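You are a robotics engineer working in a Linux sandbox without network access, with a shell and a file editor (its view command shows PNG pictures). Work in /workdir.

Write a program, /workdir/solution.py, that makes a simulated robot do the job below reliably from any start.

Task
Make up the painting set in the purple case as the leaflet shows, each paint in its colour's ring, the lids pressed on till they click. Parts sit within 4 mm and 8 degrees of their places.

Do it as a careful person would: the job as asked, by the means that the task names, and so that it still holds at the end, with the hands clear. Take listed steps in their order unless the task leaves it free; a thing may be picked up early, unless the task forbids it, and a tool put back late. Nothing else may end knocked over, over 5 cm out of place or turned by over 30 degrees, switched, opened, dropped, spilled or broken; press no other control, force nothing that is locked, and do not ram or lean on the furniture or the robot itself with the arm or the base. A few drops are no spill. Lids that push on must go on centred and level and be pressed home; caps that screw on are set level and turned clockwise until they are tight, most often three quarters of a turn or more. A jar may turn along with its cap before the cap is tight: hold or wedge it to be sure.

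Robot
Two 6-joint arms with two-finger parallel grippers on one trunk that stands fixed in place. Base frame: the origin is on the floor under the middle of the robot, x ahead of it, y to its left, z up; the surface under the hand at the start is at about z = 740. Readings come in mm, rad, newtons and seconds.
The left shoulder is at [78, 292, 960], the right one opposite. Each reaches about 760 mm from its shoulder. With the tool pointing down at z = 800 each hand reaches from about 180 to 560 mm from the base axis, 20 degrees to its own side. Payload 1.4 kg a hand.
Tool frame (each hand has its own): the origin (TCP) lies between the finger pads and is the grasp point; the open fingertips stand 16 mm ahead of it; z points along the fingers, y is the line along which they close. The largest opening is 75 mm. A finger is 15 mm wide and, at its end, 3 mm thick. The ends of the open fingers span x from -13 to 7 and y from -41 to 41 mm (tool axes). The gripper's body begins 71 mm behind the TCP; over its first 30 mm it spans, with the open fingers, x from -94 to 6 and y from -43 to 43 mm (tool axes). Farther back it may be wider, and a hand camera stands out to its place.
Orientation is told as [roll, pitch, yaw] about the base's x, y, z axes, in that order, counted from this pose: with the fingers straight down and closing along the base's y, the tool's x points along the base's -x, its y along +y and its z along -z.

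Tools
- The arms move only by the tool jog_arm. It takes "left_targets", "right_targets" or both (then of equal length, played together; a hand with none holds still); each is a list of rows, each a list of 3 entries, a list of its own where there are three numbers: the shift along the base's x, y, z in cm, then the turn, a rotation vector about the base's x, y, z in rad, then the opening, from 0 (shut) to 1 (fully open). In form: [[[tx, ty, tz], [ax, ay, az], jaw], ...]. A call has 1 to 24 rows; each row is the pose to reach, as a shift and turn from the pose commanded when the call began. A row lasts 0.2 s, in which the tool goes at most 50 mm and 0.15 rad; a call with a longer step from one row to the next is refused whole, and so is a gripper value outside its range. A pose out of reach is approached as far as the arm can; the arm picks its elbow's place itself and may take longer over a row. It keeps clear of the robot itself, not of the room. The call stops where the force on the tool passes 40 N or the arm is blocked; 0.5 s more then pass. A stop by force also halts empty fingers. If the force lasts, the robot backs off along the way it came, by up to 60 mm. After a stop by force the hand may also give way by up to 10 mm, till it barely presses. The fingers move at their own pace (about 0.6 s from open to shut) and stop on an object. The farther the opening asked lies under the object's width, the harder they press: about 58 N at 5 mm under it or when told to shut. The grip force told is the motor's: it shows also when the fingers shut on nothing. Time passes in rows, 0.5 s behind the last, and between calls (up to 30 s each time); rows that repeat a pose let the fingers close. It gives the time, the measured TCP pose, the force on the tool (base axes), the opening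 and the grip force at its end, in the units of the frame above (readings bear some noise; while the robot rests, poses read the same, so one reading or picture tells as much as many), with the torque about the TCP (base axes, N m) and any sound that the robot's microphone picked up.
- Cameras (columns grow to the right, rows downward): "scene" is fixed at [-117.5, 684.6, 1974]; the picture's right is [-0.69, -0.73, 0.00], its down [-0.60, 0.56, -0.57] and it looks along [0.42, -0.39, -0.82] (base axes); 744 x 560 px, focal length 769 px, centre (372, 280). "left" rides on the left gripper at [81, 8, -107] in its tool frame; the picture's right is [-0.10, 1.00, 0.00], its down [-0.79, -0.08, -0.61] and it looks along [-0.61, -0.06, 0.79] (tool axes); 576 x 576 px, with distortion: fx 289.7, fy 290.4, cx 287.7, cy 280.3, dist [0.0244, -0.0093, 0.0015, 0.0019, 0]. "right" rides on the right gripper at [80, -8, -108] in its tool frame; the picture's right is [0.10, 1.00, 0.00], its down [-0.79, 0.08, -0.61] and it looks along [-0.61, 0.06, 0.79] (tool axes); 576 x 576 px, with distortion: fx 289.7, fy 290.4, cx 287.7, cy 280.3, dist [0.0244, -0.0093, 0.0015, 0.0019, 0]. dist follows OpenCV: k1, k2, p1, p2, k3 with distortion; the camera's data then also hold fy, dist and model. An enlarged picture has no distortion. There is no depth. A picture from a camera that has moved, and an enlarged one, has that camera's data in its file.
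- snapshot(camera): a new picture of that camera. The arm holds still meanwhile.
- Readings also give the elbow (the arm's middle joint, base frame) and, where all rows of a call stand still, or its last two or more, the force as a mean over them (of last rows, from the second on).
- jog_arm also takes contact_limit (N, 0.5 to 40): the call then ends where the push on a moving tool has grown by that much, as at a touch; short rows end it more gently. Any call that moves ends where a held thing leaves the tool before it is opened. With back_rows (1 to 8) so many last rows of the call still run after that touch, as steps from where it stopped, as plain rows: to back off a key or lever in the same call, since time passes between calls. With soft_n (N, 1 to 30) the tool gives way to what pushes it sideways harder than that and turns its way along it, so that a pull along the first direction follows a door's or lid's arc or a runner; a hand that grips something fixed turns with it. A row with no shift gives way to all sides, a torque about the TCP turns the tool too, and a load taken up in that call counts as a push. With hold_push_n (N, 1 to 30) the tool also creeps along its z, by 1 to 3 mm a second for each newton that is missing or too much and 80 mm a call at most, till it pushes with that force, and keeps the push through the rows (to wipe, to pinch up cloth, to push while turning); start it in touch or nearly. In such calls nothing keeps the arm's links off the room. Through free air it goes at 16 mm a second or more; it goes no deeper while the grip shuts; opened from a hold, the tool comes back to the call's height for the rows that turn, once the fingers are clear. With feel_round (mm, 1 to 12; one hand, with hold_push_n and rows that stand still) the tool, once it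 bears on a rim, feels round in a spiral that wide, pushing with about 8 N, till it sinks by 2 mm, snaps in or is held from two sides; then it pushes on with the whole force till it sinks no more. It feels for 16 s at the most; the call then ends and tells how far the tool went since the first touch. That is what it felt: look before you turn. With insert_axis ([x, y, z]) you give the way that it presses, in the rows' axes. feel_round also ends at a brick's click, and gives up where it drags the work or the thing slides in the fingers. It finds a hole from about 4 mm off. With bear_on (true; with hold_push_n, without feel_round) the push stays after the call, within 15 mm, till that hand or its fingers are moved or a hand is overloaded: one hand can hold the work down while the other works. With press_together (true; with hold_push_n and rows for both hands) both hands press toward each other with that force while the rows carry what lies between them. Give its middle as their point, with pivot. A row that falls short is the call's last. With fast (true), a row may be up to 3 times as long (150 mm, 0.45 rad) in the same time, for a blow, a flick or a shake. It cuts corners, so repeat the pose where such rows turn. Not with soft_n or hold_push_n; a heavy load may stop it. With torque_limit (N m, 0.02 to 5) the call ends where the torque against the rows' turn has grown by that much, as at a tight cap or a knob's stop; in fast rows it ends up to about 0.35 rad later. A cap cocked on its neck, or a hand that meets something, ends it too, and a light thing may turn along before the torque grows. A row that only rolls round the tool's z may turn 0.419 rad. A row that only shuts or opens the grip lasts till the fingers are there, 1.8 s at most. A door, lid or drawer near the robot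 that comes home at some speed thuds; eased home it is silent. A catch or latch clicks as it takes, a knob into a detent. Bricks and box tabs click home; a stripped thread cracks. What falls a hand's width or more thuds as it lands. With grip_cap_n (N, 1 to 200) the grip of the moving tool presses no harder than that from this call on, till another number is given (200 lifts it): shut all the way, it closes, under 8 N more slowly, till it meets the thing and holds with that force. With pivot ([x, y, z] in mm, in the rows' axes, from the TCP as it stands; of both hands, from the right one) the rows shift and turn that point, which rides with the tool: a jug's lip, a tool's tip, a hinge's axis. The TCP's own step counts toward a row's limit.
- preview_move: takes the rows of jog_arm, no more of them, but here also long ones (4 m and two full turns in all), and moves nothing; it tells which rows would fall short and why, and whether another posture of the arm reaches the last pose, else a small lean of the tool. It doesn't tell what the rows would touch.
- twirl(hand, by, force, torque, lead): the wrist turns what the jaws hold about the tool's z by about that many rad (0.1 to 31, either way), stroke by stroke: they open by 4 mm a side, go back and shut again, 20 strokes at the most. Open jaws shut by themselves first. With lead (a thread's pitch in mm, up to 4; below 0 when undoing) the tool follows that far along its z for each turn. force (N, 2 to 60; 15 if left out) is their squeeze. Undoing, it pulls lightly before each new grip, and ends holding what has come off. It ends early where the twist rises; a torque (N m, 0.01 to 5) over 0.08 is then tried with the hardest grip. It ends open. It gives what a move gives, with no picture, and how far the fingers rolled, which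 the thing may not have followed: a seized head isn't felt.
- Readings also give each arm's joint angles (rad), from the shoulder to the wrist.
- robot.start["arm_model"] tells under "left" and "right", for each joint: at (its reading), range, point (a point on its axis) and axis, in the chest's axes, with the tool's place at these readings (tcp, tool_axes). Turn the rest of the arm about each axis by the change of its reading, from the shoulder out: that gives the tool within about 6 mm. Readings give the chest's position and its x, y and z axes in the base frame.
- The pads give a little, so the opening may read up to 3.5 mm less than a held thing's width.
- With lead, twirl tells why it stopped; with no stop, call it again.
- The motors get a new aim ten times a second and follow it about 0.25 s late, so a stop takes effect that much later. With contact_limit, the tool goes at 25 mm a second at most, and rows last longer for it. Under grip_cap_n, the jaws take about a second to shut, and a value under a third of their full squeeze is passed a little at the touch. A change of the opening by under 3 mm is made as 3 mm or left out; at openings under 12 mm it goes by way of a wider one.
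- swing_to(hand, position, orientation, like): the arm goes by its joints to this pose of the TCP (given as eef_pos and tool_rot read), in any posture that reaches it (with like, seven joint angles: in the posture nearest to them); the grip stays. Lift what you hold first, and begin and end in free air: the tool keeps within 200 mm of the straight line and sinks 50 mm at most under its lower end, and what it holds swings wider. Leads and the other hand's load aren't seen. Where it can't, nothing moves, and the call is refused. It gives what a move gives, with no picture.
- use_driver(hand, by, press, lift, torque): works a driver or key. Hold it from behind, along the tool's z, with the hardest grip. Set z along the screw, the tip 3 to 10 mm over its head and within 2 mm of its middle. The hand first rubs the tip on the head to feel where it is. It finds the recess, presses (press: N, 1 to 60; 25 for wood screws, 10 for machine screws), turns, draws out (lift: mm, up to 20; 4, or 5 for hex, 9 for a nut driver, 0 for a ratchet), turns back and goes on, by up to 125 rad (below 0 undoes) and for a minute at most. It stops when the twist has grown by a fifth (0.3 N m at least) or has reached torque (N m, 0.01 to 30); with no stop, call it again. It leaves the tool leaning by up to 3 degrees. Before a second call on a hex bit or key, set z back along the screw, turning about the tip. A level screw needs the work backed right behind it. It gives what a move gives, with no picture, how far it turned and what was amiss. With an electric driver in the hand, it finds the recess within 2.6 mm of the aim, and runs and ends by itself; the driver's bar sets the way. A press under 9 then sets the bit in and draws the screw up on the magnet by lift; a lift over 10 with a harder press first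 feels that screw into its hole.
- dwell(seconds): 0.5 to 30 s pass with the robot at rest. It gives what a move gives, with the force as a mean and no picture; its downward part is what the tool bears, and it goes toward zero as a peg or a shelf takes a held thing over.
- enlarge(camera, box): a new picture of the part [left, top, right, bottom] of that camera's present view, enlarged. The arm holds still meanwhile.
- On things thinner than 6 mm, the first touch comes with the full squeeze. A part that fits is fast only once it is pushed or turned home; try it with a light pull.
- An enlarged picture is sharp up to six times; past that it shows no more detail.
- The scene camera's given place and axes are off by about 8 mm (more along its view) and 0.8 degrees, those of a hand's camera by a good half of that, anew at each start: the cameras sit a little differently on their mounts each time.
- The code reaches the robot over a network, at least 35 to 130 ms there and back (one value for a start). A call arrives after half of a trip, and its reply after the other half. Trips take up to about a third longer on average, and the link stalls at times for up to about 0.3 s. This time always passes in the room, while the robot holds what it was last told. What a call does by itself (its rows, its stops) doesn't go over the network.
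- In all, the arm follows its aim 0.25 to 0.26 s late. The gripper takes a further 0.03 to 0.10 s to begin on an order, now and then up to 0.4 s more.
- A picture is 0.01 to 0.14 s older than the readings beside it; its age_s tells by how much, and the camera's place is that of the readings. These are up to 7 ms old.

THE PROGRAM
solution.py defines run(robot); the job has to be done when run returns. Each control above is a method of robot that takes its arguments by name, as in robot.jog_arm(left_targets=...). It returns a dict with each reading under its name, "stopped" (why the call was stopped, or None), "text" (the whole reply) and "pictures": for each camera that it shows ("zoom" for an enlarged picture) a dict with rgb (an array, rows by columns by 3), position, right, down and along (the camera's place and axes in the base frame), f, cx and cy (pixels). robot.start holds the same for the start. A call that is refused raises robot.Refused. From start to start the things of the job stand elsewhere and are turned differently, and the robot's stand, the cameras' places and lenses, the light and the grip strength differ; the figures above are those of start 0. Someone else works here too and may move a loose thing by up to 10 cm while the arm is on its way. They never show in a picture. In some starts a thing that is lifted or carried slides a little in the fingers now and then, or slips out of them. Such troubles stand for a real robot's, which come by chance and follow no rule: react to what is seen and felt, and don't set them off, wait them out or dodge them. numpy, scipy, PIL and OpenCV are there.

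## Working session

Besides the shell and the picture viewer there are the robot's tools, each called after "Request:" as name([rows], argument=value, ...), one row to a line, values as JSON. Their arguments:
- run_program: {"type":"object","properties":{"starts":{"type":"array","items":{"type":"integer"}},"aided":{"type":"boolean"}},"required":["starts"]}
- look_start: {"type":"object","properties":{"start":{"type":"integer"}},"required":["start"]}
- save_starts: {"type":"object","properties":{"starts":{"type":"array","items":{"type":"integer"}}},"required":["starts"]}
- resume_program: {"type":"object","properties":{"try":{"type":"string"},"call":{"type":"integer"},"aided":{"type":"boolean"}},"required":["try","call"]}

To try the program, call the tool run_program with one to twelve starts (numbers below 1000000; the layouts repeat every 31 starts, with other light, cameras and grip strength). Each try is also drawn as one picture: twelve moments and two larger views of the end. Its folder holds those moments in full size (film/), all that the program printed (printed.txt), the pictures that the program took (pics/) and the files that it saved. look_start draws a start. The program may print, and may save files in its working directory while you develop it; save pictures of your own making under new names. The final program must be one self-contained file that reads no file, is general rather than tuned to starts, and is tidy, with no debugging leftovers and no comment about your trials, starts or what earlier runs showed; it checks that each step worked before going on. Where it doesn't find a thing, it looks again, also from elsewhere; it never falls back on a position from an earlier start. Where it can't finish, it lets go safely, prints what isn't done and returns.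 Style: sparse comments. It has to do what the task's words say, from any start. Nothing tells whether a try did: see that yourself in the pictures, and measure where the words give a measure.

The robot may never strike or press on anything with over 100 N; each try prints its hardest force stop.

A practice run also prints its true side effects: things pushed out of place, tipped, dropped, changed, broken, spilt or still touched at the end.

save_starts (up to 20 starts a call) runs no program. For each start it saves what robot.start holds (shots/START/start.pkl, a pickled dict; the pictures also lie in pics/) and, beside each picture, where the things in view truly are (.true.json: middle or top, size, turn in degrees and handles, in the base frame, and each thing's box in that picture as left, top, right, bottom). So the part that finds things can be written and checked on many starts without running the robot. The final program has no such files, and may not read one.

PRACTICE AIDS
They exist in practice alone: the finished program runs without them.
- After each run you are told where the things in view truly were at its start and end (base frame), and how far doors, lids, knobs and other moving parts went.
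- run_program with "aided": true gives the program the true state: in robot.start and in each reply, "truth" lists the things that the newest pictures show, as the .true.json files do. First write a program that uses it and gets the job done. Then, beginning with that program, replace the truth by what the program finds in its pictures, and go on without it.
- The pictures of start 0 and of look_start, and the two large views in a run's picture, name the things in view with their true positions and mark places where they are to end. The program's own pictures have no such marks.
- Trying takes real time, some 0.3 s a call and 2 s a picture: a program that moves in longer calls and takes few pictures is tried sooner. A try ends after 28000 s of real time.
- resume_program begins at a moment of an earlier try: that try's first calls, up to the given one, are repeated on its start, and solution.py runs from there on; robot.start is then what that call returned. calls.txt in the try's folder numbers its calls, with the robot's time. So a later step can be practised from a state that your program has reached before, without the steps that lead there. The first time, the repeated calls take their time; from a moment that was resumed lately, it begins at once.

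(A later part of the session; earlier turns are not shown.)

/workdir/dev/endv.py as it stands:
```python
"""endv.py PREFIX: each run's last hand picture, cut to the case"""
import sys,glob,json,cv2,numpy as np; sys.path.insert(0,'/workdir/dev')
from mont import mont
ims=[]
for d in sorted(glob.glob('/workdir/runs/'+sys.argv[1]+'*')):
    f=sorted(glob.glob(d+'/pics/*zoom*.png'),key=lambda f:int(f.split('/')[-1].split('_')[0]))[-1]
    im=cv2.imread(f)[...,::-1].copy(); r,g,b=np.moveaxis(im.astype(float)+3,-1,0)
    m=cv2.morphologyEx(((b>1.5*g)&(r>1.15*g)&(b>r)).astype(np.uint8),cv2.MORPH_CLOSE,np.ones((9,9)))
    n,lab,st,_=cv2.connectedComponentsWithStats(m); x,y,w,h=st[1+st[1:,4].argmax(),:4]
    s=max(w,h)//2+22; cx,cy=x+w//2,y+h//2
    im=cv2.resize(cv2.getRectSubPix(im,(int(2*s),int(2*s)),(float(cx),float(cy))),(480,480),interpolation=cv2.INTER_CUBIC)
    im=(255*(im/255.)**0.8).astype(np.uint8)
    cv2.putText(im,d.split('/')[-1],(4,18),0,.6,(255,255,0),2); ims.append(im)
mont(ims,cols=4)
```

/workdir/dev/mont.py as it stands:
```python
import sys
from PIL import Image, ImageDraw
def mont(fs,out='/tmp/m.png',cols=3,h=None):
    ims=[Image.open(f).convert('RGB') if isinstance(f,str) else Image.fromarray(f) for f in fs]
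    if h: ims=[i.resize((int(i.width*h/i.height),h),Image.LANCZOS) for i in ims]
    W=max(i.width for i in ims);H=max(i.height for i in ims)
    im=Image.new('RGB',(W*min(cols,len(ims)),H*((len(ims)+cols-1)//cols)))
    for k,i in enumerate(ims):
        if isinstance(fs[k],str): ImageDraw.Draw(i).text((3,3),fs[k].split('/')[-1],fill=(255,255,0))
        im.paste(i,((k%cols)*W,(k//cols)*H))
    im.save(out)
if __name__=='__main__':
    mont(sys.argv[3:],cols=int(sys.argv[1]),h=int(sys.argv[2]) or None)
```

Request:
run_program(starts=[403,405,408,409,411,413,416,419,420,423,426,430])

```text
start 403: the program ran to its end; ended at 776 s after 385 calls; force stops 0; side effects: none; picture: runs/050_start403/film.png
truly, at the start (base frame, mm): painting set case middle [519.0, 75.0, 749.0], turned -90.0 degrees; chunky plaster star middle [751.0, 430.0, 749.0], turned -16.0 degrees; chunky plaster butterfly middle [330.0, -10.0, 749.0], turned 98.0 degrees; chunky plaster daisy middle [692.0, 288.0, 749.0], turned 69.0 degrees; chunky plaster frog middle [670.0, 529.0, 749.0], turned -77.0 degrees; chunky plaster heart middle [681.0, 101.0, 749.0], turned -42.0 degrees; chunky plaster paw middle [469.0, 498.0, 752.0], turned 176.0 degrees; red paint pot middle [381.0, -142.0, 755.0], turned 10.0 degrees; yellow paint pot middle [419.0, -233.0, 755.0], turned 163.0 degrees; green paint pot middle [623.0, -226.0, 755.0], turned -80.0 degrees; blue paint pot middle [711.0, 17.0, 755.0], turned 70.0 degrees; pink paint pot middle [689.0, -153.0, 755.0], turned -175.0 degrees; chunky paint brush middle [356.0, 398.0, 757.0], turned -174.0 degrees; chunky paint brush middle [400.0, 403.0, 757.0], turned -174.0 degrees; paint pot lid middle [373.0, 76.0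, 746.0], turned -158.0 degrees; paint pot lid middle [365.0, -302.0, 746.0], turned -96.0 degrees
truly, at the end (base frame, mm): painting set case middle [518.0, 75.0, 749.0], turned -90.0 degrees; chunky plaster star middle [520.0, 140.0, 757.0], turned 126.0 degrees; chunky plaster butterfly middle [520.0, 75.0, 757.0], turned -90.0 degrees; chunky plaster daisy middle [521.0, 6.0, 757.0], turned -30.0 degrees; chunky plaster frog middle [459.0, 143.0, 757.0], turned -90.0 degrees; chunky plaster heart middle [456.0, 72.0, 757.0], turned -90.0 degrees; chunky plaster paw middle [457.0, 7.0, 757.0], turned -91.0 degrees; red paint pot middle [587.0, 186.0, 763.0], turned -40.0 degrees; yellow paint pot middle [586.0, 130.0, 763.0], turned 142.0 degrees; green paint pot middle [586.0, 75.0, 763.0], turned -38.0 degrees; blue paint pot middle [586.0, 19.0, 763.0], turned 29.0 degrees; pink paint pot middle [585.0, -37.0, 763.0], turned 146.0 degrees; chunky paint brush middle [489.0, -54.0, 753.0], turned -90.0 degrees; chunky paint brush middle [491.0, 202.0, 753.0], turned 90.0 degrees; paint pot lid middle [586.0, 130.0, 775.0], turned -148.0 degrees; paint pot lid middle [586.0, 75.0, 775.0], turned -6.0 degrees
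The set is made up.

start 405: the program ran to its end; ended at 650 s after 319 calls; force stops 0; side effects: none; picture: runs/050_start405/film.png
truly, at the start (base frame, mm): painting set case middle [496.0, -15.0, 749.0], turned -90.0 degrees; chunky plaster star middle [325.0, 452.0, 749.0], turned 71.0 degrees; chunky plaster butterfly middle [660.0, 30.0, 749.0], turned -101.0 degrees; chunky plaster daisy middle [420.0, 267.0, 752.0], turned -28.0 degrees; chunky plaster frog middle [504.0, 479.0, 749.0], turned -108.0 degrees; chunky plaster heart middle [319.0, 63.0, 749.0], turned -57.0 degrees; chunky plaster paw middle [439.0, 390.0, 752.0], turned 106.0 degrees; red paint pot middle [438.0, -292.0, 755.0], turned -168.0 degrees; yellow paint pot middle [668.0, -172.0, 755.0], turned 19.0 degrees; green paint pot middle [531.0, -415.0, 755.0], turned -150.0 degrees; blue paint pot middle [467.0, -236.0, 755.0], turned 30.0 degrees; pink paint pot middle [326.0, -369.0, 755.0], turned -6.0 degrees; chunky paint brush middle [304.0, 295.0, 757.0], turned -177.0 degrees; chunky paint brush middle [348.0, 297.0, 757.0], turned -177.0 degrees; paint pot lid middle [495.0, -358.0, 746.0], turned 4.0 degrees; paint pot lid middle [329.0, -53.0, 746.0], turned 165.0 degrees
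truly, at the end (base frame, mm): painting set case middle [493.0, -17.0, 749.0], turned -90.0 degrees; chunky plaster star middle [494.0, 51.0, 757.0], turned 55.0 degrees; chunky plaster butterfly middle [496.0, -16.0, 757.0], turned -90.0 degrees; chunky plaster daisy middle [497.0, -85.0, 757.0], turned 31.0 degrees; chunky plaster frog middle [434.0, 50.0, 757.0], turned -89.0 degrees; chunky plaster heart middle [430.0, -18.0, 757.0], turned -91.0 degrees; chunky plaster paw middle [434.0, -85.0, 757.0], turned -90.0 degrees; red paint pot middle [561.0, 96.0, 763.0], turned -126.0 degrees; yellow paint pot middle [560.0, 40.0, 763.0], turned 32.0 degrees; green paint pot middle [561.0, -16.0, 763.0], turned -134.0 degrees; blue paint pot middle [561.0, -72.0, 763.0], turned 41.0 degrees; pink paint pot middle [562.0, -129.0, 763.0], turned -46.0 degrees; chunky paint brush middle [466.0, -146.0, 753.0], turned -90.0 degrees; chunky paint brush middle [464.0, 111.0, 753.0], turned -90.0 degrees; paint pot lid middle [561.0, -72.0, 775.0], turned -25.0 degrees; paint pot lid middle [560.0, 40.0, 775.0], turned 126.0 degrees
The set is made up.

start 408: the program ran to its end; ended at 877 s after 424 calls; force stops 0; side effects: none; picture: runs/050_start408/film.png
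truly, at the start (base frame, mm): painting set case middle [519.0, 25.0, 749.0], turned -90.0 degrees; chunky plaster star middle [697.0, 148.0, 749.0], turned 8.0 degrees; chunky plaster butterfly middle [720.0, -3.0, 749.0], turned -83.0 degrees; chunky plaster daisy middle [724.0, 348.0, 749.0], turned 131.0 degrees; chunky plaster frog middle [458.0, 440.0, 752.0], turned -9.0 degrees; chunky plaster heart middle [574.0, 537.0, 749.0], turned -57.0 degrees; chunky plaster paw middle [386.0, 490.0, 749.0], turned 159.0 degrees; red paint pot middle [796.0, -340.0, 755.0], turned 179.0 degrees; yellow paint pot middle [385.0, -300.0, 755.0], turned 122.0 degrees; green paint pot middle [688.0, -151.0, 755.0], turned 40.0 degrees; blue paint pot middle [374.0, -74.0, 755.0], turned 49.0 degrees; pink paint pot middle [507.0, -361.0, 755.0], turned -142.0 degrees; chunky paint brush middle [363.0, 284.0, 757.0], turned -180.0 degrees; chunky paint brush middle [407.0, 284.0, 757.0], turned -180.0 degrees; paint pot lid middle [709.0, -257.0, 746.0], turned -147.0 degrees; paint pot lid middle [360.0, -10.0, 746.0], turned 99.0 degrees
truly, at the end (base frame, mm): painting set case middle [517.0, 22.0, 749.0], turned -90.0 degrees; chunky plaster star middle [522.0, 92.0, 757.0], turned -18.0 degrees; chunky plaster butterfly middle [519.0, 24.0, 757.0], turned -91.0 degrees; chunky plaster daisy middle [519.0, -46.0, 757.0], turned 30.0 degrees; chunky plaster frog middle [457.0, 92.0, 757.0], turned -94.0 degrees; chunky plaster heart middle [454.0, 21.0, 757.0], turned -90.0 degrees; chunky plaster paw middle [456.0, -46.0, 757.0], turned -90.0 degrees; red paint pot middle [586.0, 133.0, 763.0], turned -43.0 degrees; yellow paint pot middle [585.0, 77.0, 763.0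], turned 101.0 degrees; green paint pot middle [585.0, 23.0, 763.0], turned 41.0 degrees; blue paint pot middle [584.0, -34.0, 763.0], turned 19.0 degrees; pink paint pot middle [584.0, -89.0, 763.0], turned -149.0 degrees; chunky paint brush middle [489.0, 150.0, 753.0], turned -91.0 degrees; chunky paint brush middle [488.0, -106.0, 753.0], turned -90.0 degrees; paint pot lid middle [585.0, 23.0, 775.0], turned -148.0 degrees; paint pot lid middle [585.0, 77.0, 775.0], turned 88.0 degrees
heart: stopped in row 5 (left hand): the held thing left the tool; the commanded pose is now the measured one
The set is made up.

start 409: the program ran to its end; ended at 707 s after 353 calls; force stops 0; side effects: none; picture: runs/050_start409/film.png
truly, at the start (base frame, mm): painting set case middle [419.0, 75.0, 749.0], turned -90.0 degrees; chunky plaster star middle [629.0, 511.0, 749.0], turned -34.0 degrees; chunky plaster butterfly middle [607.0, 71.0, 749.0], turned 142.0 degrees; chunky plaster daisy middle [295.0, 531.0, 749.0], turned -39.0 degrees; chunky plaster frog middle [581.0, 198.0, 749.0], turned 118.0 degrees; chunky plaster heart middle [251.0, 171.0, 749.0], turned 8.0 degrees; chunky plaster paw middle [551.0, 441.0, 751.0], turned 137.0 degrees; red paint pot middle [502.0, -152.0, 755.0], turned -141.0 degrees; yellow paint pot middle [378.0, -234.0, 755.0], turned -24.0 degrees; green paint pot middle [627.0, -52.0, 755.0], turned -46.0 degrees; blue paint pot middle [264.0, 47.0, 755.0], turned -75.0 degrees; pink paint pot middle [252.0, -224.0, 755.0], turned -60.0 degrees; chunky paint brush middle [272.0, 400.0, 757.0], turned -174.0 degrees; chunky paint brush middle [316.0, 405.0, 757.0], turned -174.0 degrees; paint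 pot lid middle [249.0, -68.0, 746.0], turned 59.0 degrees; paint pot lid middle [660.0, -230.0, 746.0], turned -151.0 degrees
truly, at the end (base frame, mm): painting set case middle [418.0, 75.0, 749.0], turned -90.0 degrees; chunky plaster star middle [421.0, 141.0, 757.0], turned -162.0 degrees; chunky plaster butterfly middle [420.0, 77.0, 757.0], turned -90.0 degrees; chunky plaster daisy middle [421.0, 7.0, 757.0], turned -150.0 degrees; chunky plaster frog middle [359.0, 142.0, 757.0], turned -90.0 degrees; chunky plaster heart middle [355.0, 73.0, 757.0], turned -90.0 degrees; chunky plaster paw middle [357.0, 6.0, 757.0], turned -90.0 degrees; red paint pot middle [486.0, 186.0, 763.0], turned 178.0 degrees; yellow paint pot middle [486.0, 130.0, 763.0], turned 16.0 degrees; green paint pot middle [486.0, 75.0, 763.0], turned -75.0 degrees; blue paint pot middle [486.0, 19.0, 763.0], turned -15.0 degrees; pink paint pot middle [486.0, -38.0, 763.0], turned -91.0 degrees; chunky paint brush middle [390.0, -54.0, 753.0], turned 90.0 degrees; chunky paint brush middle [390.0, 202.0, 753.0], turned -90.0 degrees; paint pot lid middle [486.0, 186.0, 775.0], turned 18.0 degrees; paint pot lid middle [486.0, 75.0, 775.0], turned -161.0 degrees
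The set is made up.

start 411: the program ran to its end; ended at 691 s after 334 calls; force stops 0; side effects: none; picture: runs/050_start411/film.png
truly, at the start (base frame, mm): painting set case middle [512.0, -4.0, 749.0], turned -6.0 degrees; chunky plaster star middle [475.0, 379.0, 752.0], turned -160.0 degrees; chunky plaster butterfly middle [539.0, 164.0, 749.0], turned -147.0 degrees; chunky plaster daisy middle [629.0, 286.0, 749.0], turned -179.0 degrees; chunky plaster frog middle [627.0, 209.0, 749.0], turned -61.0 degrees; chunky plaster heart middle [669.0, 393.0, 749.0], turned 70.0 degrees; chunky plaster paw middle [310.0, 226.0, 749.0], turned 134.0 degrees; red paint pot middle [306.0, 6.0, 755.0], turned -45.0 degrees; yellow paint pot middle [415.0, -420.0, 755.0], turned 79.0 degrees; green paint pot middle [553.0, -214.0, 755.0], turned 30.0 degrees; blue paint pot middle [594.0, -304.0, 755.0], turned 126.0 degrees; pink paint pot middle [614.0, -224.0, 755.0], turned 138.0 degrees; chunky paint brush middle [308.0, 371.0, 757.0], turned 169.0 degrees; chunky paint brush middle [351.0, 363.0, 757.0], turned 169.0 degrees; paint pot lid middle [757.0, -354.0, 746.0], turned -155.0 degrees; paint pot lid middle [476.0, -420.0, 746.0], turned 65.0 degrees
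truly, at the end (base frame, mm): painting set case middle [511.0, -6.0, 749.0], turned -7.0 degrees; chunky plaster star middle [442.0, 4.0, 757.0], turned 137.0 degrees; chunky plaster butterfly middle [510.0, -6.0, 757.0], turned -7.0 degrees; chunky plaster daisy middle [579.0, -10.0, 757.0], turned 174.0 degrees; chunky plaster frog middle [438.0, -58.0, 757.0], turned -7.0 degrees; chunky plaster heart middle [506.0, -69.0, 757.0], turned -6.0 degrees; chunky plaster paw middle [571.0, -73.0, 757.0], turned -7.0 degrees; red paint pot middle [408.0, 74.0, 763.0], turned -52.0 degrees; yellow paint pot middle [463.0, 68.0, 763.0], turned 122.0 degrees; green paint pot middle [519.0, 62.0, 763.0], turned -1.0 degrees; blue paint pot middle [574.0, 54.0, 763.0], turned 137.0 degrees; pink paint pot middle [630.0, 48.0, 763.0], turned 171.0 degrees; chunky paint brush middle [380.0, -19.0, 753.0], turned 173.0 degrees; chunky paint brush middle [635.0, -50.0, 753.0], turned -7.0 degrees; paint pot lid middle [408.0, 74.0, 775.0], turned -162.0 degrees; paint pot lid middle [463.0, 68.0, 775.0], turned 38.0 degrees
daisy: stopped in row 21 (left hand): the held thing left the tool; the commanded pose is now the measured one
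daisy: it has left the fingers
green: it is not where it was
The set is made up.

start 413: the program ran to its end; ended at 710 s after 358 calls; force stops 0; side effects: none; picture: runs/050_start413/film.png
truly, at the start (base frame, mm): painting set case middle [557.0, 108.0, 749.0], turned -174.0 degrees; chunky plaster star middle [680.0, 601.0, 749.0], turned -80.0 degrees; chunky plaster butterfly middle [487.0, 287.0, 749.0], turned 155.0 degrees; chunky plaster daisy middle [501.0, 628.0, 749.0], turned 35.0 degrees; chunky plaster frog middle [341.0, 112.0, 749.0], turned -99.0 degrees; chunky plaster heart middle [328.0, 306.0, 749.0], turned -163.0 degrees; chunky plaster paw middle [366.0, 571.0, 749.0], turned -18.0 degrees; red paint pot middle [394.0, -254.0, 755.0], turned -148.0 degrees; yellow paint pot middle [590.0, -290.0, 755.0], turned -51.0 degrees; green paint pot middle [476.0, -190.0, 755.0], turned -155.0 degrees; blue paint pot middle [490.0, -128.0, 755.0], turned 24.0 degrees; pink paint pot middle [565.0, -212.0, 755.0], turned -13.0 degrees; chunky paint brush middle [374.0, 436.0, 757.0], turned 170.0 degrees; chunky paint brush middle [417.0, 428.0, 757.0], turned 170.0 degrees; paint pot lid middle [336.0, -52.0, 746.0], turned 89.0 degrees; paint pot lid middle [474.0, -296.0, 746.0], turned 64.0 degrees
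truly, at the end (base frame, mm): painting set case middle [561.0, 109.0, 749.0], turned -174.0 degrees; chunky plaster star middle [632.0, 113.0, 757.0], turned -101.0 degrees; chunky plaster butterfly middle [563.0, 107.0, 757.0], turned -173.0 degrees; chunky plaster daisy middle [493.0, 98.0, 757.0], turned -54.0 degrees; chunky plaster frog middle [622.0, 175.0, 757.0], turned -174.0 degrees; chunky plaster heart middle [553.0, 170.0, 757.0], turned -173.0 degrees; chunky plaster paw middle [487.0, 161.0, 757.0], turned -173.0 degrees; red paint pot middle [680.0, 54.0, 763.0], turned -173.0 degrees; yellow paint pot middle [624.0, 48.0, 763.0], turned -22.0 degrees; green paint pot middle [568.0, 42.0, 763.0], turned -147.0 degrees; blue paint pot middle [512.0, 36.0, 763.0], turned 60.0 degrees; pink paint pot middle [456.0, 30.0, 763.0], turned 2.0 degrees; chunky paint brush middle [430.0, 124.0, 753.0], turned 7.0 degrees; chunky paint brush middle [686.0, 150.0, 753.0], turned 6.0 degrees; paint pot lid middle [624.0, 48.0, 775.0], turned -24.0 degrees; paint pot lid middle [456.0, 30.0, 775.0], turned -40.0 degrees
lid: it is not where it was
The set is made up.

start 416: the program ran to its end; ended at 706 s after 350 calls; force stops 0; side effects: none; picture: runs/050_start416/film.png
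truly, at the start (base frame, mm): painting set case middle [488.0, 72.0, 749.0], turned -89.0 degrees; chunky plaster star middle [348.0, 559.0, 749.0], turned 103.0 degrees; chunky plaster butterfly middle [322.0, 164.0, 749.0], turned 140.0 degrees; chunky plaster daisy middle [628.0, 476.0, 749.0], turned -47.0 degrees; chunky plaster frog middle [426.0, 382.0, 752.0], turned 85.0 degrees; chunky plaster heart middle [654.0, 194.0, 749.0], turned -66.0 degrees; chunky plaster paw middle [422.0, 461.0, 752.0], turned -32.0 degrees; red paint pot middle [767.0, -170.0, 755.0], turned 116.0 degrees; yellow paint pot middle [325.0, -108.0, 755.0], turned -64.0 degrees; green paint pot middle [372.0, -160.0, 755.0], turned -5.0 degrees; blue paint pot middle [576.0, -203.0, 755.0], turned 166.0 degrees; pink paint pot middle [668.0, -169.0, 755.0], turned -156.0 degrees; chunky paint brush middle [310.0, 330.0, 757.0], turned -162.0 degrees; chunky paint brush middle [352.0, 344.0, 757.0], turned -162.0 degrees; paint pot lid middle [462.0, -174.0, 746.0], turned 21.0 degrees; paint pot lid middle [653.0, -65.0, 746.0], turned -120.0 degrees
truly, at the end (base frame, mm): painting set case middle [487.0, 72.0, 749.0], turned -89.0 degrees; chunky plaster star middle [489.0, 141.0, 757.0], turned 55.0 degrees; chunky plaster butterfly middle [489.0, 72.0, 757.0], turned -90.0 degrees; chunky plaster daisy middle [492.0, 3.0, 757.0], turned -149.0 degrees; chunky plaster frog middle [428.0, 139.0, 757.0], turned -87.0 degrees; chunky plaster heart middle [426.0, 68.0, 757.0], turned -90.0 degrees; chunky plaster paw middle [429.0, 4.0, 757.0], turned -89.0 degrees; red paint pot middle [554.0, 184.0, 763.0], turned -4.0 degrees; yellow paint pot middle [554.0, 128.0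, 763.0], turned -130.0 degrees; green paint pot middle [556.0, 73.0, 763.0], turned 16.0 degrees; blue paint pot middle [556.0, 17.0, 763.0], turned -162.0 degrees; pink paint pot middle [557.0, -39.0, 763.0], turned 165.0 degrees; chunky paint brush middle [460.0, -58.0, 753.0], turned 91.0 degrees; chunky paint brush middle [457.0, 199.0, 753.0], turned -90.0 degrees; paint pot lid middle [554.0, 128.0, 775.0], turned -19.0 degrees; paint pot lid middle [556.0, 73.0, 775.0], turned -128.0 degrees
The set is made up.

start 419: the program ran to its end; ended at 742 s after 367 calls; force stops 0; side effects: none; picture: runs/050_start419/film.png
truly, at the start (base frame, mm): painting set case middle [506.0, -19.0, 749.0], turned -88.0 degrees; chunky plaster star middle [493.0, 223.0, 752.0], turned -159.0 degrees; chunky plaster butterfly middle [672.0, -58.0, 749.0], turned 108.0 degrees; chunky plaster daisy middle [538.0, 390.0, 752.0], turned 102.0 degrees; chunky plaster frog middle [353.0, 91.0, 749.0], turned -60.0 degrees; chunky plaster heart middle [481.0, 299.0, 752.0], turned 18.0 degrees; chunky plaster paw middle [761.0, 247.0, 749.0], turned -40.0 degrees; red paint pot middle [573.0, -350.0, 755.0], turned 111.0 degrees; yellow paint pot middle [353.0, -380.0, 755.0], turned 88.0 degrees; green paint pot middle [683.0, -246.0, 755.0], turned 170.0 degrees; blue paint pot middle [619.0, -449.0, 755.0], turned -101.0 degrees; pink paint pot middle [469.0, -275.0, 755.0], turned 104.0 degrees; chunky paint brush middle [345.0, 285.0, 757.0], turned -171.0 degrees; chunky paint brush middle [388.0, 292.0, 757.0], turned -171.0 degrees; paint pot lid middle [684.0, -180.0, 746.0], turned -6.0 degrees; paint pot lid middle [486.0, -415.0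, 746.0], turned -79.0 degrees
truly, at the end (base frame, mm): painting set case middle [502.0, -19.0, 749.0], turned -88.0 degrees; chunky plaster star middle [504.0, 46.0, 757.0], turned -161.0 degrees; chunky plaster butterfly middle [504.0, -16.0, 757.0], turned -88.0 degrees; chunky plaster daisy middle [508.0, -87.0, 757.0], turned -28.0 degrees; chunky plaster frog middle [440.0, 47.0, 757.0], turned -88.0 degrees; chunky plaster heart middle [440.0, -22.0, 757.0], turned -88.0 degrees; chunky plaster paw middle [443.0, -88.0, 757.0], turned -88.0 degrees; red paint pot middle [567.0, 95.0, 763.0], turned 151.0 degrees; yellow paint pot middle [569.0, 40.0, 763.0], turned 50.0 degrees; green paint pot middle [569.0, -16.0, 763.0], turned 150.0 degrees; blue paint pot middle [572.0, -72.0, 763.0], turned -115.0 degrees; pink paint pot middle [572.0, -129.0, 763.0], turned 77.0 degrees; chunky paint brush middle [478.0, -148.0, 753.0], turned -88.0 degrees; chunky paint brush middle [470.0, 108.0, 753.0], turned -88.0 degrees; paint pot lid middle [569.0, 40.0, 775.0], turned -23.0 degrees; paint pot lid middle [572.0, -129.0, 775.0], turned -147.0 degrees
The set is made up.

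start 420: the program ran to its end; ended at 701 s after 354 calls; force stops 0; side effects: none; picture: runs/050_start420/film.png
truly, at the start (base frame, mm): painting set case middle [531.0, 127.0, 749.0], turned -90.0 degrees; chunky plaster star middle [730.0, 502.0, 749.0], turned 82.0 degrees; chunky plaster butterfly middle [712.0, 282.0, 749.0], turned -121.0 degrees; chunky plaster daisy middle [355.0, 264.0, 749.0], turned -162.0 degrees; chunky plaster frog middle [574.0, 444.0, 752.0], turned 90.0 degrees; chunky plaster heart middle [705.0, 376.0, 749.0], turned 43.0 degrees; chunky plaster paw middle [374.0, 594.0, 749.0], turned -162.0 degrees; red paint pot middle [545.0, -186.0, 755.0], turned 145.0 degrees; yellow paint pot middle [378.0, 48.0, 755.0], turned -124.0 degrees; green paint pot middle [363.0, -200.0, 755.0], turned 156.0 degrees; blue paint pot middle [706.0, 149.0, 755.0], turned -102.0 degrees; pink paint pot middle [758.0, -147.0, 755.0], turned 162.0 degrees; chunky paint brush middle [353.0, 450.0, 757.0], turned -167.0 degrees; chunky paint brush middle [396.0, 460.0, 757.0], turned -167.0 degrees; paint pot lid middle [340.0, 192.0, 746.0], turned -68.0 degrees; paint pot lid middle [607.0, -126.0, 746.0], turned 77.0 degrees
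truly, at the end (base frame, mm): painting set case middle [531.0, 127.0, 749.0], turned -90.0 degrees; chunky plaster star middle [532.0, 195.0, 757.0], turned 55.0 degrees; chunky plaster butterfly middle [533.0, 128.0, 757.0], turned -89.0 degrees; chunky plaster daisy middle [535.0, 59.0, 757.0], turned 91.0 degrees; chunky plaster frog middle [470.0, 194.0, 757.0], turned -90.0 degrees; chunky plaster heart middle [469.0, 125.0, 757.0], turned -90.0 degrees; chunky plaster paw middle [472.0, 59.0, 757.0], turned -89.0 degrees; red paint pot middle [598.0, 238.0, 763.0], turned 114.0 degrees; yellow paint pot middle [598.0, 183.0, 763.0], turned -153.0 degrees; green paint pot middle [598.0, 126.0, 763.0], turned 154.0 degrees; blue paint pot middle [599.0, 70.0, 763.0], turned -161.0 degrees; pink paint pot middle [599.0, 15.0, 763.0], turned 140.0 degrees; chunky paint brush middle [503.0, -2.0, 753.0], turned -90.0 degrees; chunky paint brush middle [501.0, 254.0, 753.0], turned -90.0 degrees; paint pot lid middle [598.0, 238.0, 775.0], turned -157.0 degrees; paint pot lid middle [599.0, 15.0, 775.0], turned 37.0 degrees
The set is made up.

start 423: the program ran to its end; ended at 662 s after 324 calls; force stops 0; side effects: none; picture: runs/050_start423/film.png
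truly, at the start (base frame, mm): painting set case middle [427.0, 58.0, 749.0], turned -91.0 degrees; chunky plaster star middle [503.0, 425.0, 752.0], turned -31.0 degrees; chunky plaster butterfly middle [609.0, 68.0, 749.0], turned 105.0 degrees; chunky plaster daisy middle [251.0, 480.0, 749.0], turned -13.0 degrees; chunky plaster frog middle [594.0, 228.0, 749.0], turned -166.0 degrees; chunky plaster heart middle [616.0, 297.0, 749.0], turned -177.0 degrees; chunky plaster paw middle [353.0, 545.0, 749.0], turned -101.0 degrees; red paint pot middle [625.0, -7.0, 755.0], turned 164.0 degrees; yellow paint pot middle [544.0, -241.0, 755.0], turned 119.0 degrees; green paint pot middle [350.0, -176.0, 755.0], turned 92.0 degrees; blue paint pot middle [593.0, -62.0, 755.0], turned -44.0 degrees; pink paint pot middle [715.0, -218.0, 755.0], turned 86.0 degrees; chunky paint brush middle [261.0, 368.0, 757.0], turned 169.0 degrees; chunky paint brush middle [304.0, 360.0, 757.0], turned 169.0 degrees; paint pot lid middle [404.0, -237.0, 746.0], turned -14.0 degrees; paint pot lid middle [238.0, 146.0, 746.0], turned -116.0 degrees
truly, at the end (base frame, mm): painting set case middle [426.0, 58.0, 749.0], turned -91.0 degrees; chunky plaster star middle [433.0, 126.0, 757.0], turned -92.0 degrees; chunky plaster butterfly middle [428.0, 58.0, 757.0], turned -92.0 degrees; chunky plaster daisy middle [428.0, -11.0, 757.0], turned -92.0 degrees; chunky plaster frog middle [368.0, 126.0, 757.0], turned -91.0 degrees; chunky plaster heart middle [365.0, 58.0, 757.0], turned -92.0 degrees; chunky plaster paw middle [366.0, -9.0, 757.0], turned -91.0 degrees; red paint pot middle [497.0, 168.0, 763.0], turned -168.0 degrees; yellow paint pot middle [496.0, 113.0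, 763.0], turned 139.0 degrees; green paint pot middle [494.0, 57.0, 763.0], turned 92.0 degrees; blue paint pot middle [493.0, 0.0, 763.0], turned -91.0 degrees; pink paint pot middle [492.0, -55.0, 763.0], turned 26.0 degrees; chunky paint brush middle [400.0, 187.0, 753.0], turned -91.0 degrees; chunky paint brush middle [395.0, -70.0, 753.0], turned 89.0 degrees; paint pot lid middle [493.0, 0.0, 775.0], turned -85.0 degrees; paint pot lid middle [497.0, 168.0, 775.0], turned 102.0 degrees
The set is made up.

start 426: the program ran to its end; ended at 801 s after 387 calls; force stops 0; side effects: none; picture: runs/050_start426/film.png
truly, at the start (base frame, mm): painting set case middle [519.0, -75.0, 749.0], turned -90.0 degrees; chunky plaster star middle [680.0, 413.0, 749.0], turned -164.0 degrees; chunky plaster butterfly middle [362.0, -130.0, 749.0], turned 52.0 degrees; chunky plaster daisy middle [701.0, 117.0, 749.0], turned -179.0 degrees; chunky plaster frog middle [452.0, 417.0, 749.0], turned 141.0 degrees; chunky plaster heart middle [700.0, 195.0, 749.0], turned -74.0 degrees; chunky plaster paw middle [552.0, 185.0, 752.0], turned 95.0 degrees; red paint pot middle [671.0, -99.0, 755.0], turned -18.0 degrees; yellow paint pot middle [371.0, -541.0, 755.0], turned 180.0 degrees; green paint pot middle [699.0, -276.0, 755.0], turned 135.0 degrees; blue paint pot middle [701.0, -18.0, 755.0], turned -9.0 degrees; pink paint pot middle [458.0, -301.0, 755.0], turned 43.0 degrees; chunky paint brush middle [345.0, 185.0, 757.0], turned 172.0 degrees; chunky paint brush middle [388.0, 179.0, 757.0], turned 172.0 degrees; paint pot lid middle [644.0, -477.0, 746.0], turned 27.0 degrees; paint pot lid middle [677.0, -345.0, 746.0], turned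 91.0 degrees
truly, at the end (base frame, mm): painting set case middle [515.0, -73.0, 749.0], turned -90.0 degrees; chunky plaster star middle [517.0, -6.0, 757.0], turned 126.0 degrees; chunky plaster butterfly middle [517.0, -71.0, 757.0], turned -90.0 degrees; chunky plaster daisy middle [519.0, -141.0, 757.0], turned 150.0 degrees; chunky plaster frog middle [456.0, -6.0, 757.0], turned -90.0 degrees; chunky plaster heart middle [454.0, -76.0, 757.0], turned -90.0 degrees; chunky plaster paw middle [455.0, -140.0, 757.0], turned -90.0 degrees; red paint pot middle [584.0, 39.0, 763.0], turned -177.0 degrees; yellow paint pot middle [583.0, -16.0, 763.0], turned -167.0 degrees; green paint pot middle [583.0, -72.0, 763.0], turned 106.0 degrees; blue paint pot middle [583.0, -129.0, 763.0], turned -18.0 degrees; pink paint pot middle [583.0, -184.0, 763.0], turned 53.0 degrees; chunky paint brush middle [488.0, -202.0, 753.0], turned -90.0 degrees; chunky paint brush middle [487.0, 54.0, 753.0], turned 90.0 degrees; paint pot lid middle [583.0, -16.0, 775.0], turned 57.0 degrees; paint pot lid middle [584.0, 39.0, 775.0], turned 131.0 degrees
butterfly: it is not where it was
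red: it does not show between the fingers
red: something is in the way
The set is made up.

start 430: the program ran to its end; ended at 674 s after 328 calls; force stops 0; side effects: none; picture: runs/050_start430/film.png
truly, at the start (base frame, mm): painting set case middle [507.0, -69.0, 749.0], turned -93.0 degrees; chunky plaster star middle [522.0, 196.0, 752.0], turned 69.0 degrees; chunky plaster butterfly middle [314.0, 132.0, 749.0], turned -166.0 degrees; chunky plaster daisy middle [608.0, 218.0, 749.0], turned 72.0 degrees; chunky plaster frog middle [503.0, 480.0, 749.0], turned 52.0 degrees; chunky plaster heart middle [732.0, 289.0, 749.0], turned -102.0 degrees; chunky plaster paw middle [296.0, 441.0, 749.0], turned -7.0 degrees; red paint pot middle [507.0, -473.0, 755.0], turned 115.0 degrees; yellow paint pot middle [346.0, -354.0, 755.0], turned -3.0 degrees; green paint pot middle [317.0, -10.0, 755.0], turned 127.0 degrees; blue paint pot middle [429.0, -327.0, 755.0], turned 40.0 degrees; pink paint pot middle [617.0, -422.0, 755.0], turned -128.0 degrees; chunky paint brush middle [300.0, 292.0, 757.0], turned 173.0 degrees; chunky paint brush middle [344.0, 286.0, 757.0], turned 173.0 degrees; paint pot lid middle [409.0, -403.0, 746.0], turned 129.0 degrees; paint pot lid middle [642.0, -277.0, 746.0], turned 65.0 degrees
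truly, at the end (base frame, mm): painting set case middle [503.0, -69.0, 749.0], turned -94.0 degrees; chunky plaster star middle [508.0, -2.0, 757.0], turned 122.0 degrees; chunky plaster butterfly middle [505.0, -68.0, 757.0], turned -94.0 degrees; chunky plaster daisy middle [502.0, -138.0, 757.0], turned 27.0 degrees; chunky plaster frog middle [449.0, 4.0, 757.0], turned -94.0 degrees; chunky plaster heart middle [442.0, -66.0, 757.0], turned -94.0 degrees; chunky plaster paw middle [439.0, -134.0, 757.0], turned -92.0 degrees; red paint pot middle [579.0, 39.0, 763.0], turned 152.0 degrees; yellow paint pot middle [574.0, -17.0, 763.0], turned -33.0 degrees; green paint pot middle [571.0, -73.0, 763.0], turned 54.0 degrees; blue paint pot middle [567.0, -129.0, 763.0], turned 6.0 degrees; pink paint pot middle [563.0, -184.0, 763.0], turned 169.0 degrees; chunky paint brush middle [483.0, 61.0, 753.0], turned -94.0 degrees; chunky paint brush middle [467.0, -195.0, 753.0], turned -94.0 degrees; paint pot lid middle [563.0, -184.0, 775.0], turned -15.0 degrees; paint pot lid middle [571.0, -73.0, 775.0], turned 21.0 degrees
lid: it does not show between the fingers
lid: it does not show between the fingers
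The set is made up.
```

```bash
cd /workdir && cmp solution.py dev/final_050.py && echo same && python3 dev/endv.py 050 && ls -la /tmp/m.png && wc -l solution.py
```

```text
same
-rw-r--r-- 1 agent agent 2823035 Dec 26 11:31 /tmp/m.png
2568 solution.py
```

```bash
cd /workdir && for d in runs/050_*; do echo "== $d"; cat $d/printed.txt; done
```

```text
== runs/050_start403
The set is made up.
== runs/050_start405
The set is made up.
== runs/050_start408
heart: stopped in row 5 (left hand): the held thing left the tool; the commanded pose is now the measured one
The set is made up.
== runs/050_start409
The set is made up.
== runs/050_start411
daisy: stopped in row 21 (left hand): the held thing left the tool; the commanded pose is now the measured one
daisy: it has left the fingers
green: it is not where it was
The set is made up.
== runs/050_start413
lid: it is not where it was
The set is made up.
== runs/050_start416
The set is made up.
== runs/050_start419
The set is made up.
== runs/050_start420
The set is made up.
== runs/050_start423
The set is made up.
== runs/050_start426
butterfly: it is not where it was
red: it does not show between the fingers
red: something is in the way
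The set is made up.
== runs/050_start430
lid: it does not show between the fingers
lid: it does not show between the fingers
The set is made up.
```

View /tmp/m.png

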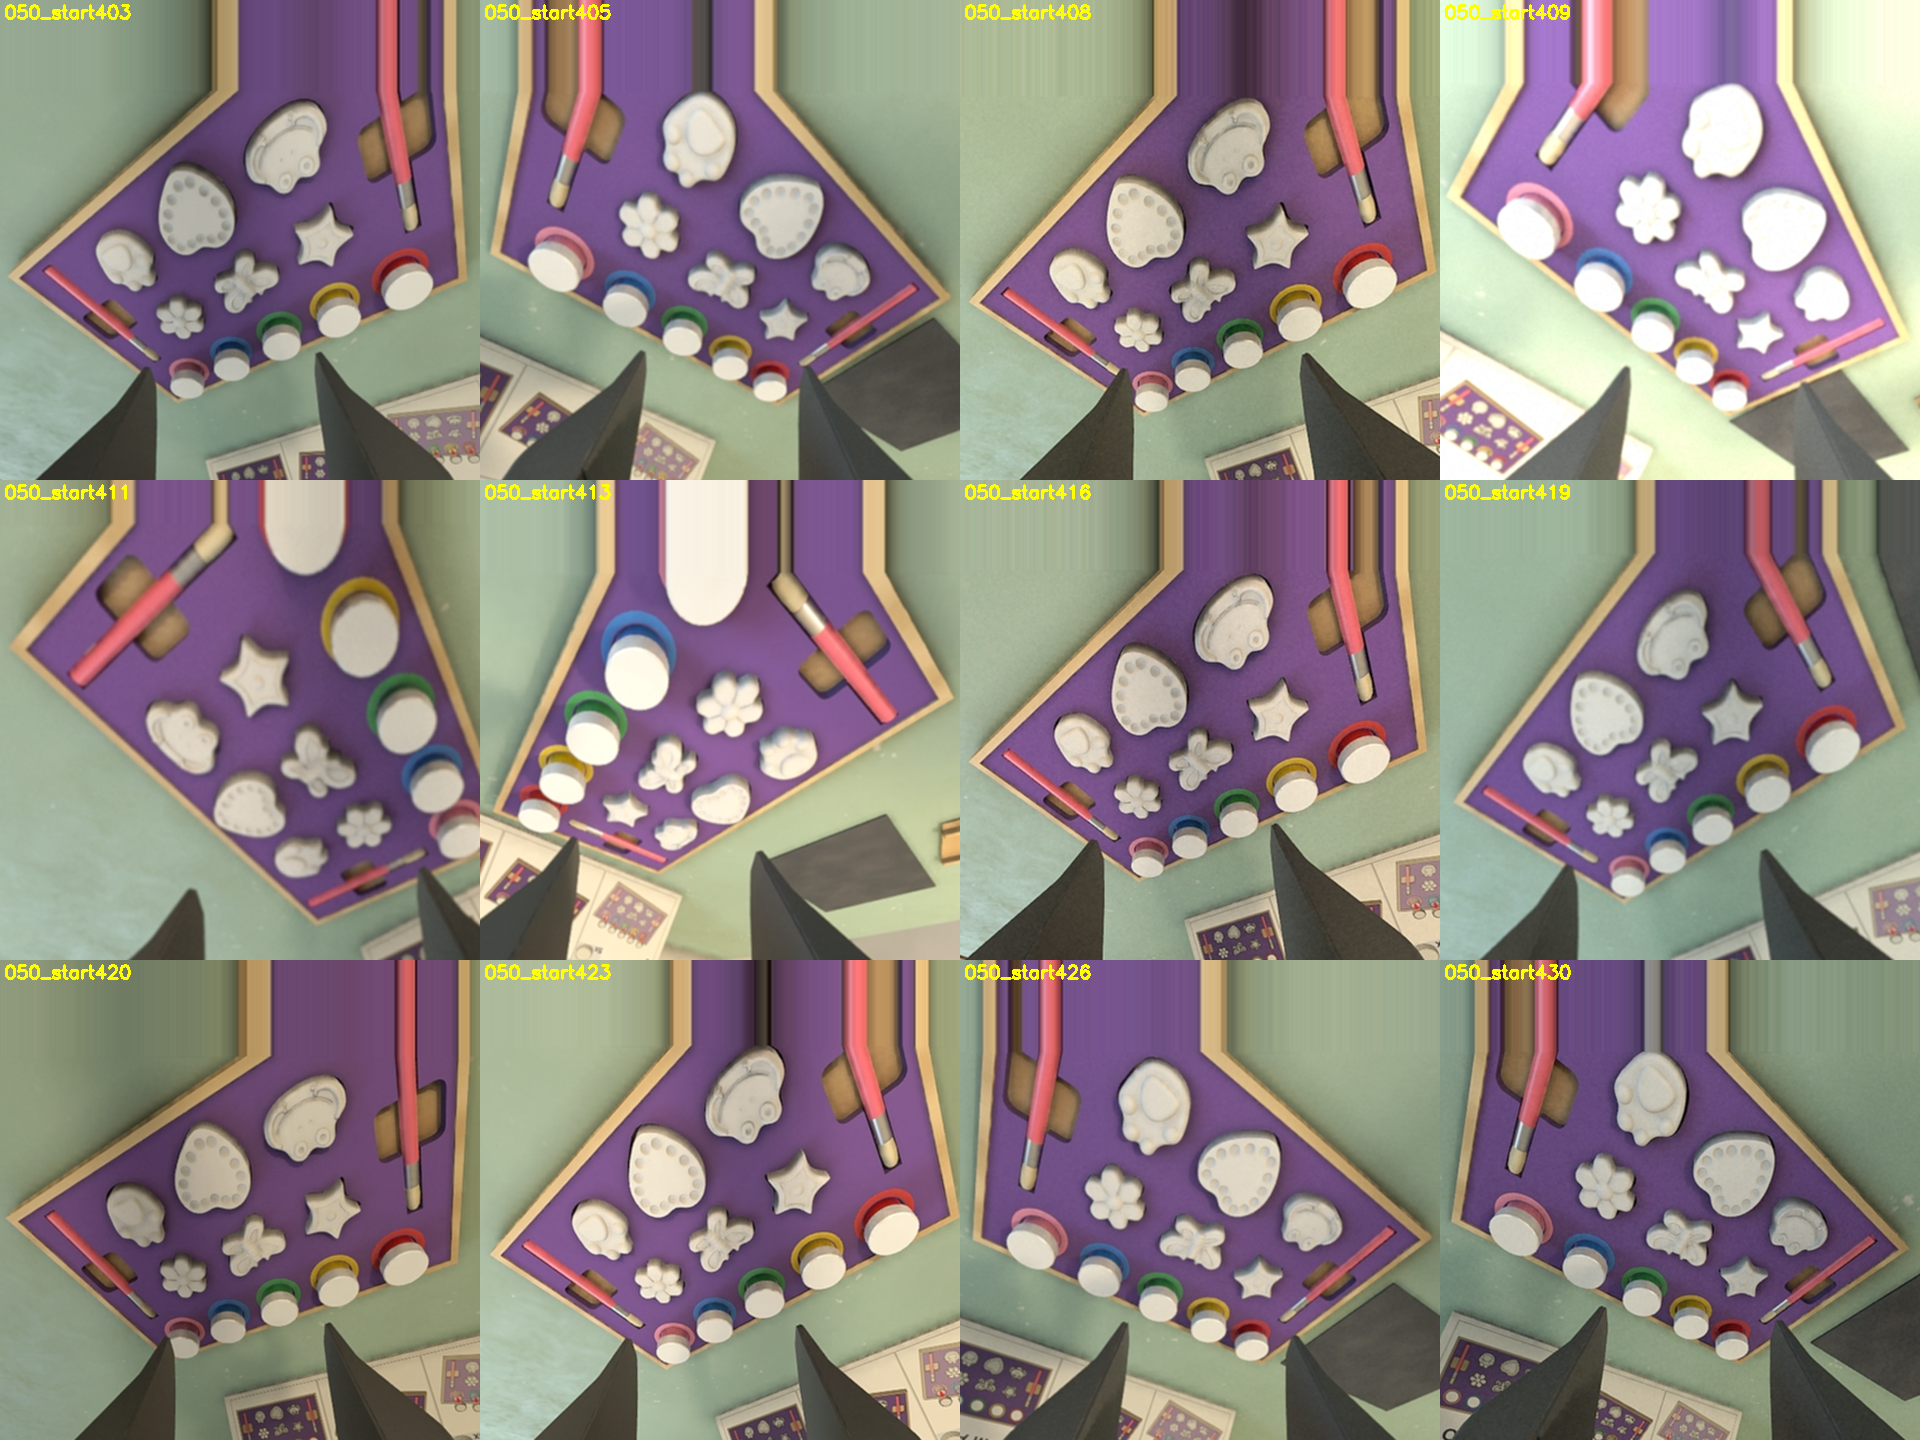

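```bash
cd /workdir && cat dev/endv.py; ls runs/050_start426 runs/050_start426/film; ls runs/050_start426/pics | wc -l; head -c 1500 runs/050_start426/calls.txt
```

```text
"""endv.py PREFIX: each run's last hand picture, cut to the case"""
import sys,glob,json,cv2,numpy as np; sys.path.insert(0,'/workdir/dev')
from mont import mont
ims=[]
for d in sorted(glob.glob('/workdir/runs/'+sys.argv[1]+'*')):
    f=sorted(glob.glob(d+'/pics/*zoom*.png'),key=lambda f:int(f.split('/')[-1].split('_')[0]))[-1]
    im=cv2.imread(f)[...,::-1].copy(); r,g,b=np.moveaxis(im.astype(float)+3,-1,0)
    m=cv2.morphologyEx(((b>1.5*g)&(r>1.15*g)&(b>r)).astype(np.uint8),cv2.MORPH_CLOSE,np.ones((9,9)))
    n,lab,st,_=cv2.connectedComponentsWithStats(m); x,y,w,h=st[1+st[1:,4].argmax(),:4]
    s=max(w,h)//2+22; cx,cy=x+w//2,y+h//2
    im=cv2.resize(cv2.getRectSubPix(im,(int(2*s),int(2*s)),(float(cx),float(cy))),(480,480),interpolation=cv2.INTER_CUBIC)
    im=(255*(im/255.)**0.8).astype(np.uint8)
    cv2.putText(im,d.split('/')[-1],(4,18),0,.6,(255,255,0),2); ims.append(im)
mont(ims,cols=4)
runs/050_start426:
calls.txt
film
film.png
pics
printed.txt
solution.py

runs/050_start426/film:
00_0s.png
01_24s.png
02_51s.png
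03_110s.png
04_146s.png
05_188s.png
06_271s.png
07_342s.png
08_423s.png
09_527s.png
10_663s.png
11_801s.png
372
1 1.8 s swing_to
2 3.9 s swing_to
3 4.0 s enlarge
4 5.1 s enlarge
5 7.4 s swing_to
6 11.2 s jog_arm
7 11.3 s enlarge
8 15.5 s jog_arm
9 15.8 s enlarge
10 18.7 s jog_arm
11 18.8 s enlarge
12 23.7 s jog_arm
13 23.9 s enlarge
14 26.8 s jog_arm
15 26.9 s enlarge
16 30.7 s jog_arm
17 32.6 s swing_to
18 34.6 s swing_to
19 37.6 s jog_arm
20 37.7 s enlarge
21 42.7 s jog_arm
22 42.8 s enlarge
23 46.2 s jog_arm
24 46.4 s enlarge
25 51.1 s jog_arm
26 51.3 s enlarge
27 54.4 s jog_arm
28 54.5 s enlarge
29 57.3 s jog_arm
30 59.3 s swing_to
31 59.4 s enlarge
32 59.6 s enlarge
33 59.8 s enlarge
34 60.0 s enlarge
35 60.3 s enlarge
36 60.5 s enlarge
37 60.8 s enlarge
38 61.0 s enlarge
39 61.2 s enlarge
40 61.5 s enlarge
41 93.4 s swing_to
42 97.7 s jog_arm
43 97.8 s enlarge
44 98.1 s enlarge
45 101.5 s jog_arm
46 101.6 s enlarge
47 103.6 s jog_arm
48 103.7 s enlarge
49 109.9 s jog_arm
50 110.0 s enlarge
51 111.3 s enlarge
52 116.3 s jog_arm
53 118.4 s jog_arm
54 118.5 s enlarge
55 124.6 s jog_arm
56 124.8 s enlarge
57 125.0 s enlarge
58 128.5 s jog_arm
59 128.6 s enlarge
60 130.5 s jog_arm
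61 130.7 s enlarge
62 137.2 s jog_arm
63 137.5 s enlarge
64 138.6 s enlarge
65 143.6 s jog_arm
66 145.7 s jog_arm
67 145.8 s enlarge
68 153.4 s jog_arm
69 156.1 s jog_arm
70 156.2 s enlarge
71 156.4 s enlarge
72 159.8 s jog_arm
73 160.0 s enlarge
74 161.9 s jog_arm
75 162.1 s enlarge
76 167.9 s jog_arm
77 172.8 s jog_arm
78 172.9 s enlarge
79 173.8 s enlarge
80 178.7 s jog_arm
81 180.8 s jog_arm
82 180.9 s e
```

```bash
cd /workdir && grep -n "does not show between the fingers\|something is in the way\|it is not where it was\|it has left the fingers" solution.py; for s in 408 411 413 426 430; do echo "== $s"; grep -n -i "stop\|thud\|left the" runs/050_start$s/calls.txt | head; wc -l runs/050_start$s/calls.txt; tail -1 runs/050_start$s/calls.txt; done; ls runs/050_start426/pics | head -20
```

```text
2254:                    raise Setback("it is not where it was")
2277:                raise Setback("it does not show between the fingers")
2352:            raise Setback("it has left the fingers")
2463:                raise Setback("something is in the way")
== 408
422 runs/050_start408/calls.txt
422 876.8 s swing_to
== 411
333 runs/050_start411/calls.txt
333 691.1 s swing_to
== 413
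358 runs/050_start413/calls.txt
358 709.6 s swing_to
== 426
387 runs/050_start426/calls.txt
387 800.8 s swing_to
== 430
328 runs/050_start430/calls.txt
328 673.6 s swing_to
000_left.json
000_left.png
000_right.json
000_right.png
000_scene.json
000_scene.png
003_zoom.json
003_zoom.png
004_zoom.json
004_zoom.png
009_zoom.json
009_zoom.png
011_zoom.json
011_zoom.png
014_zoom.json
014_zoom.png
017_zoom.json
017_zoom.png
019_zoom.json
019_zoom.png
```

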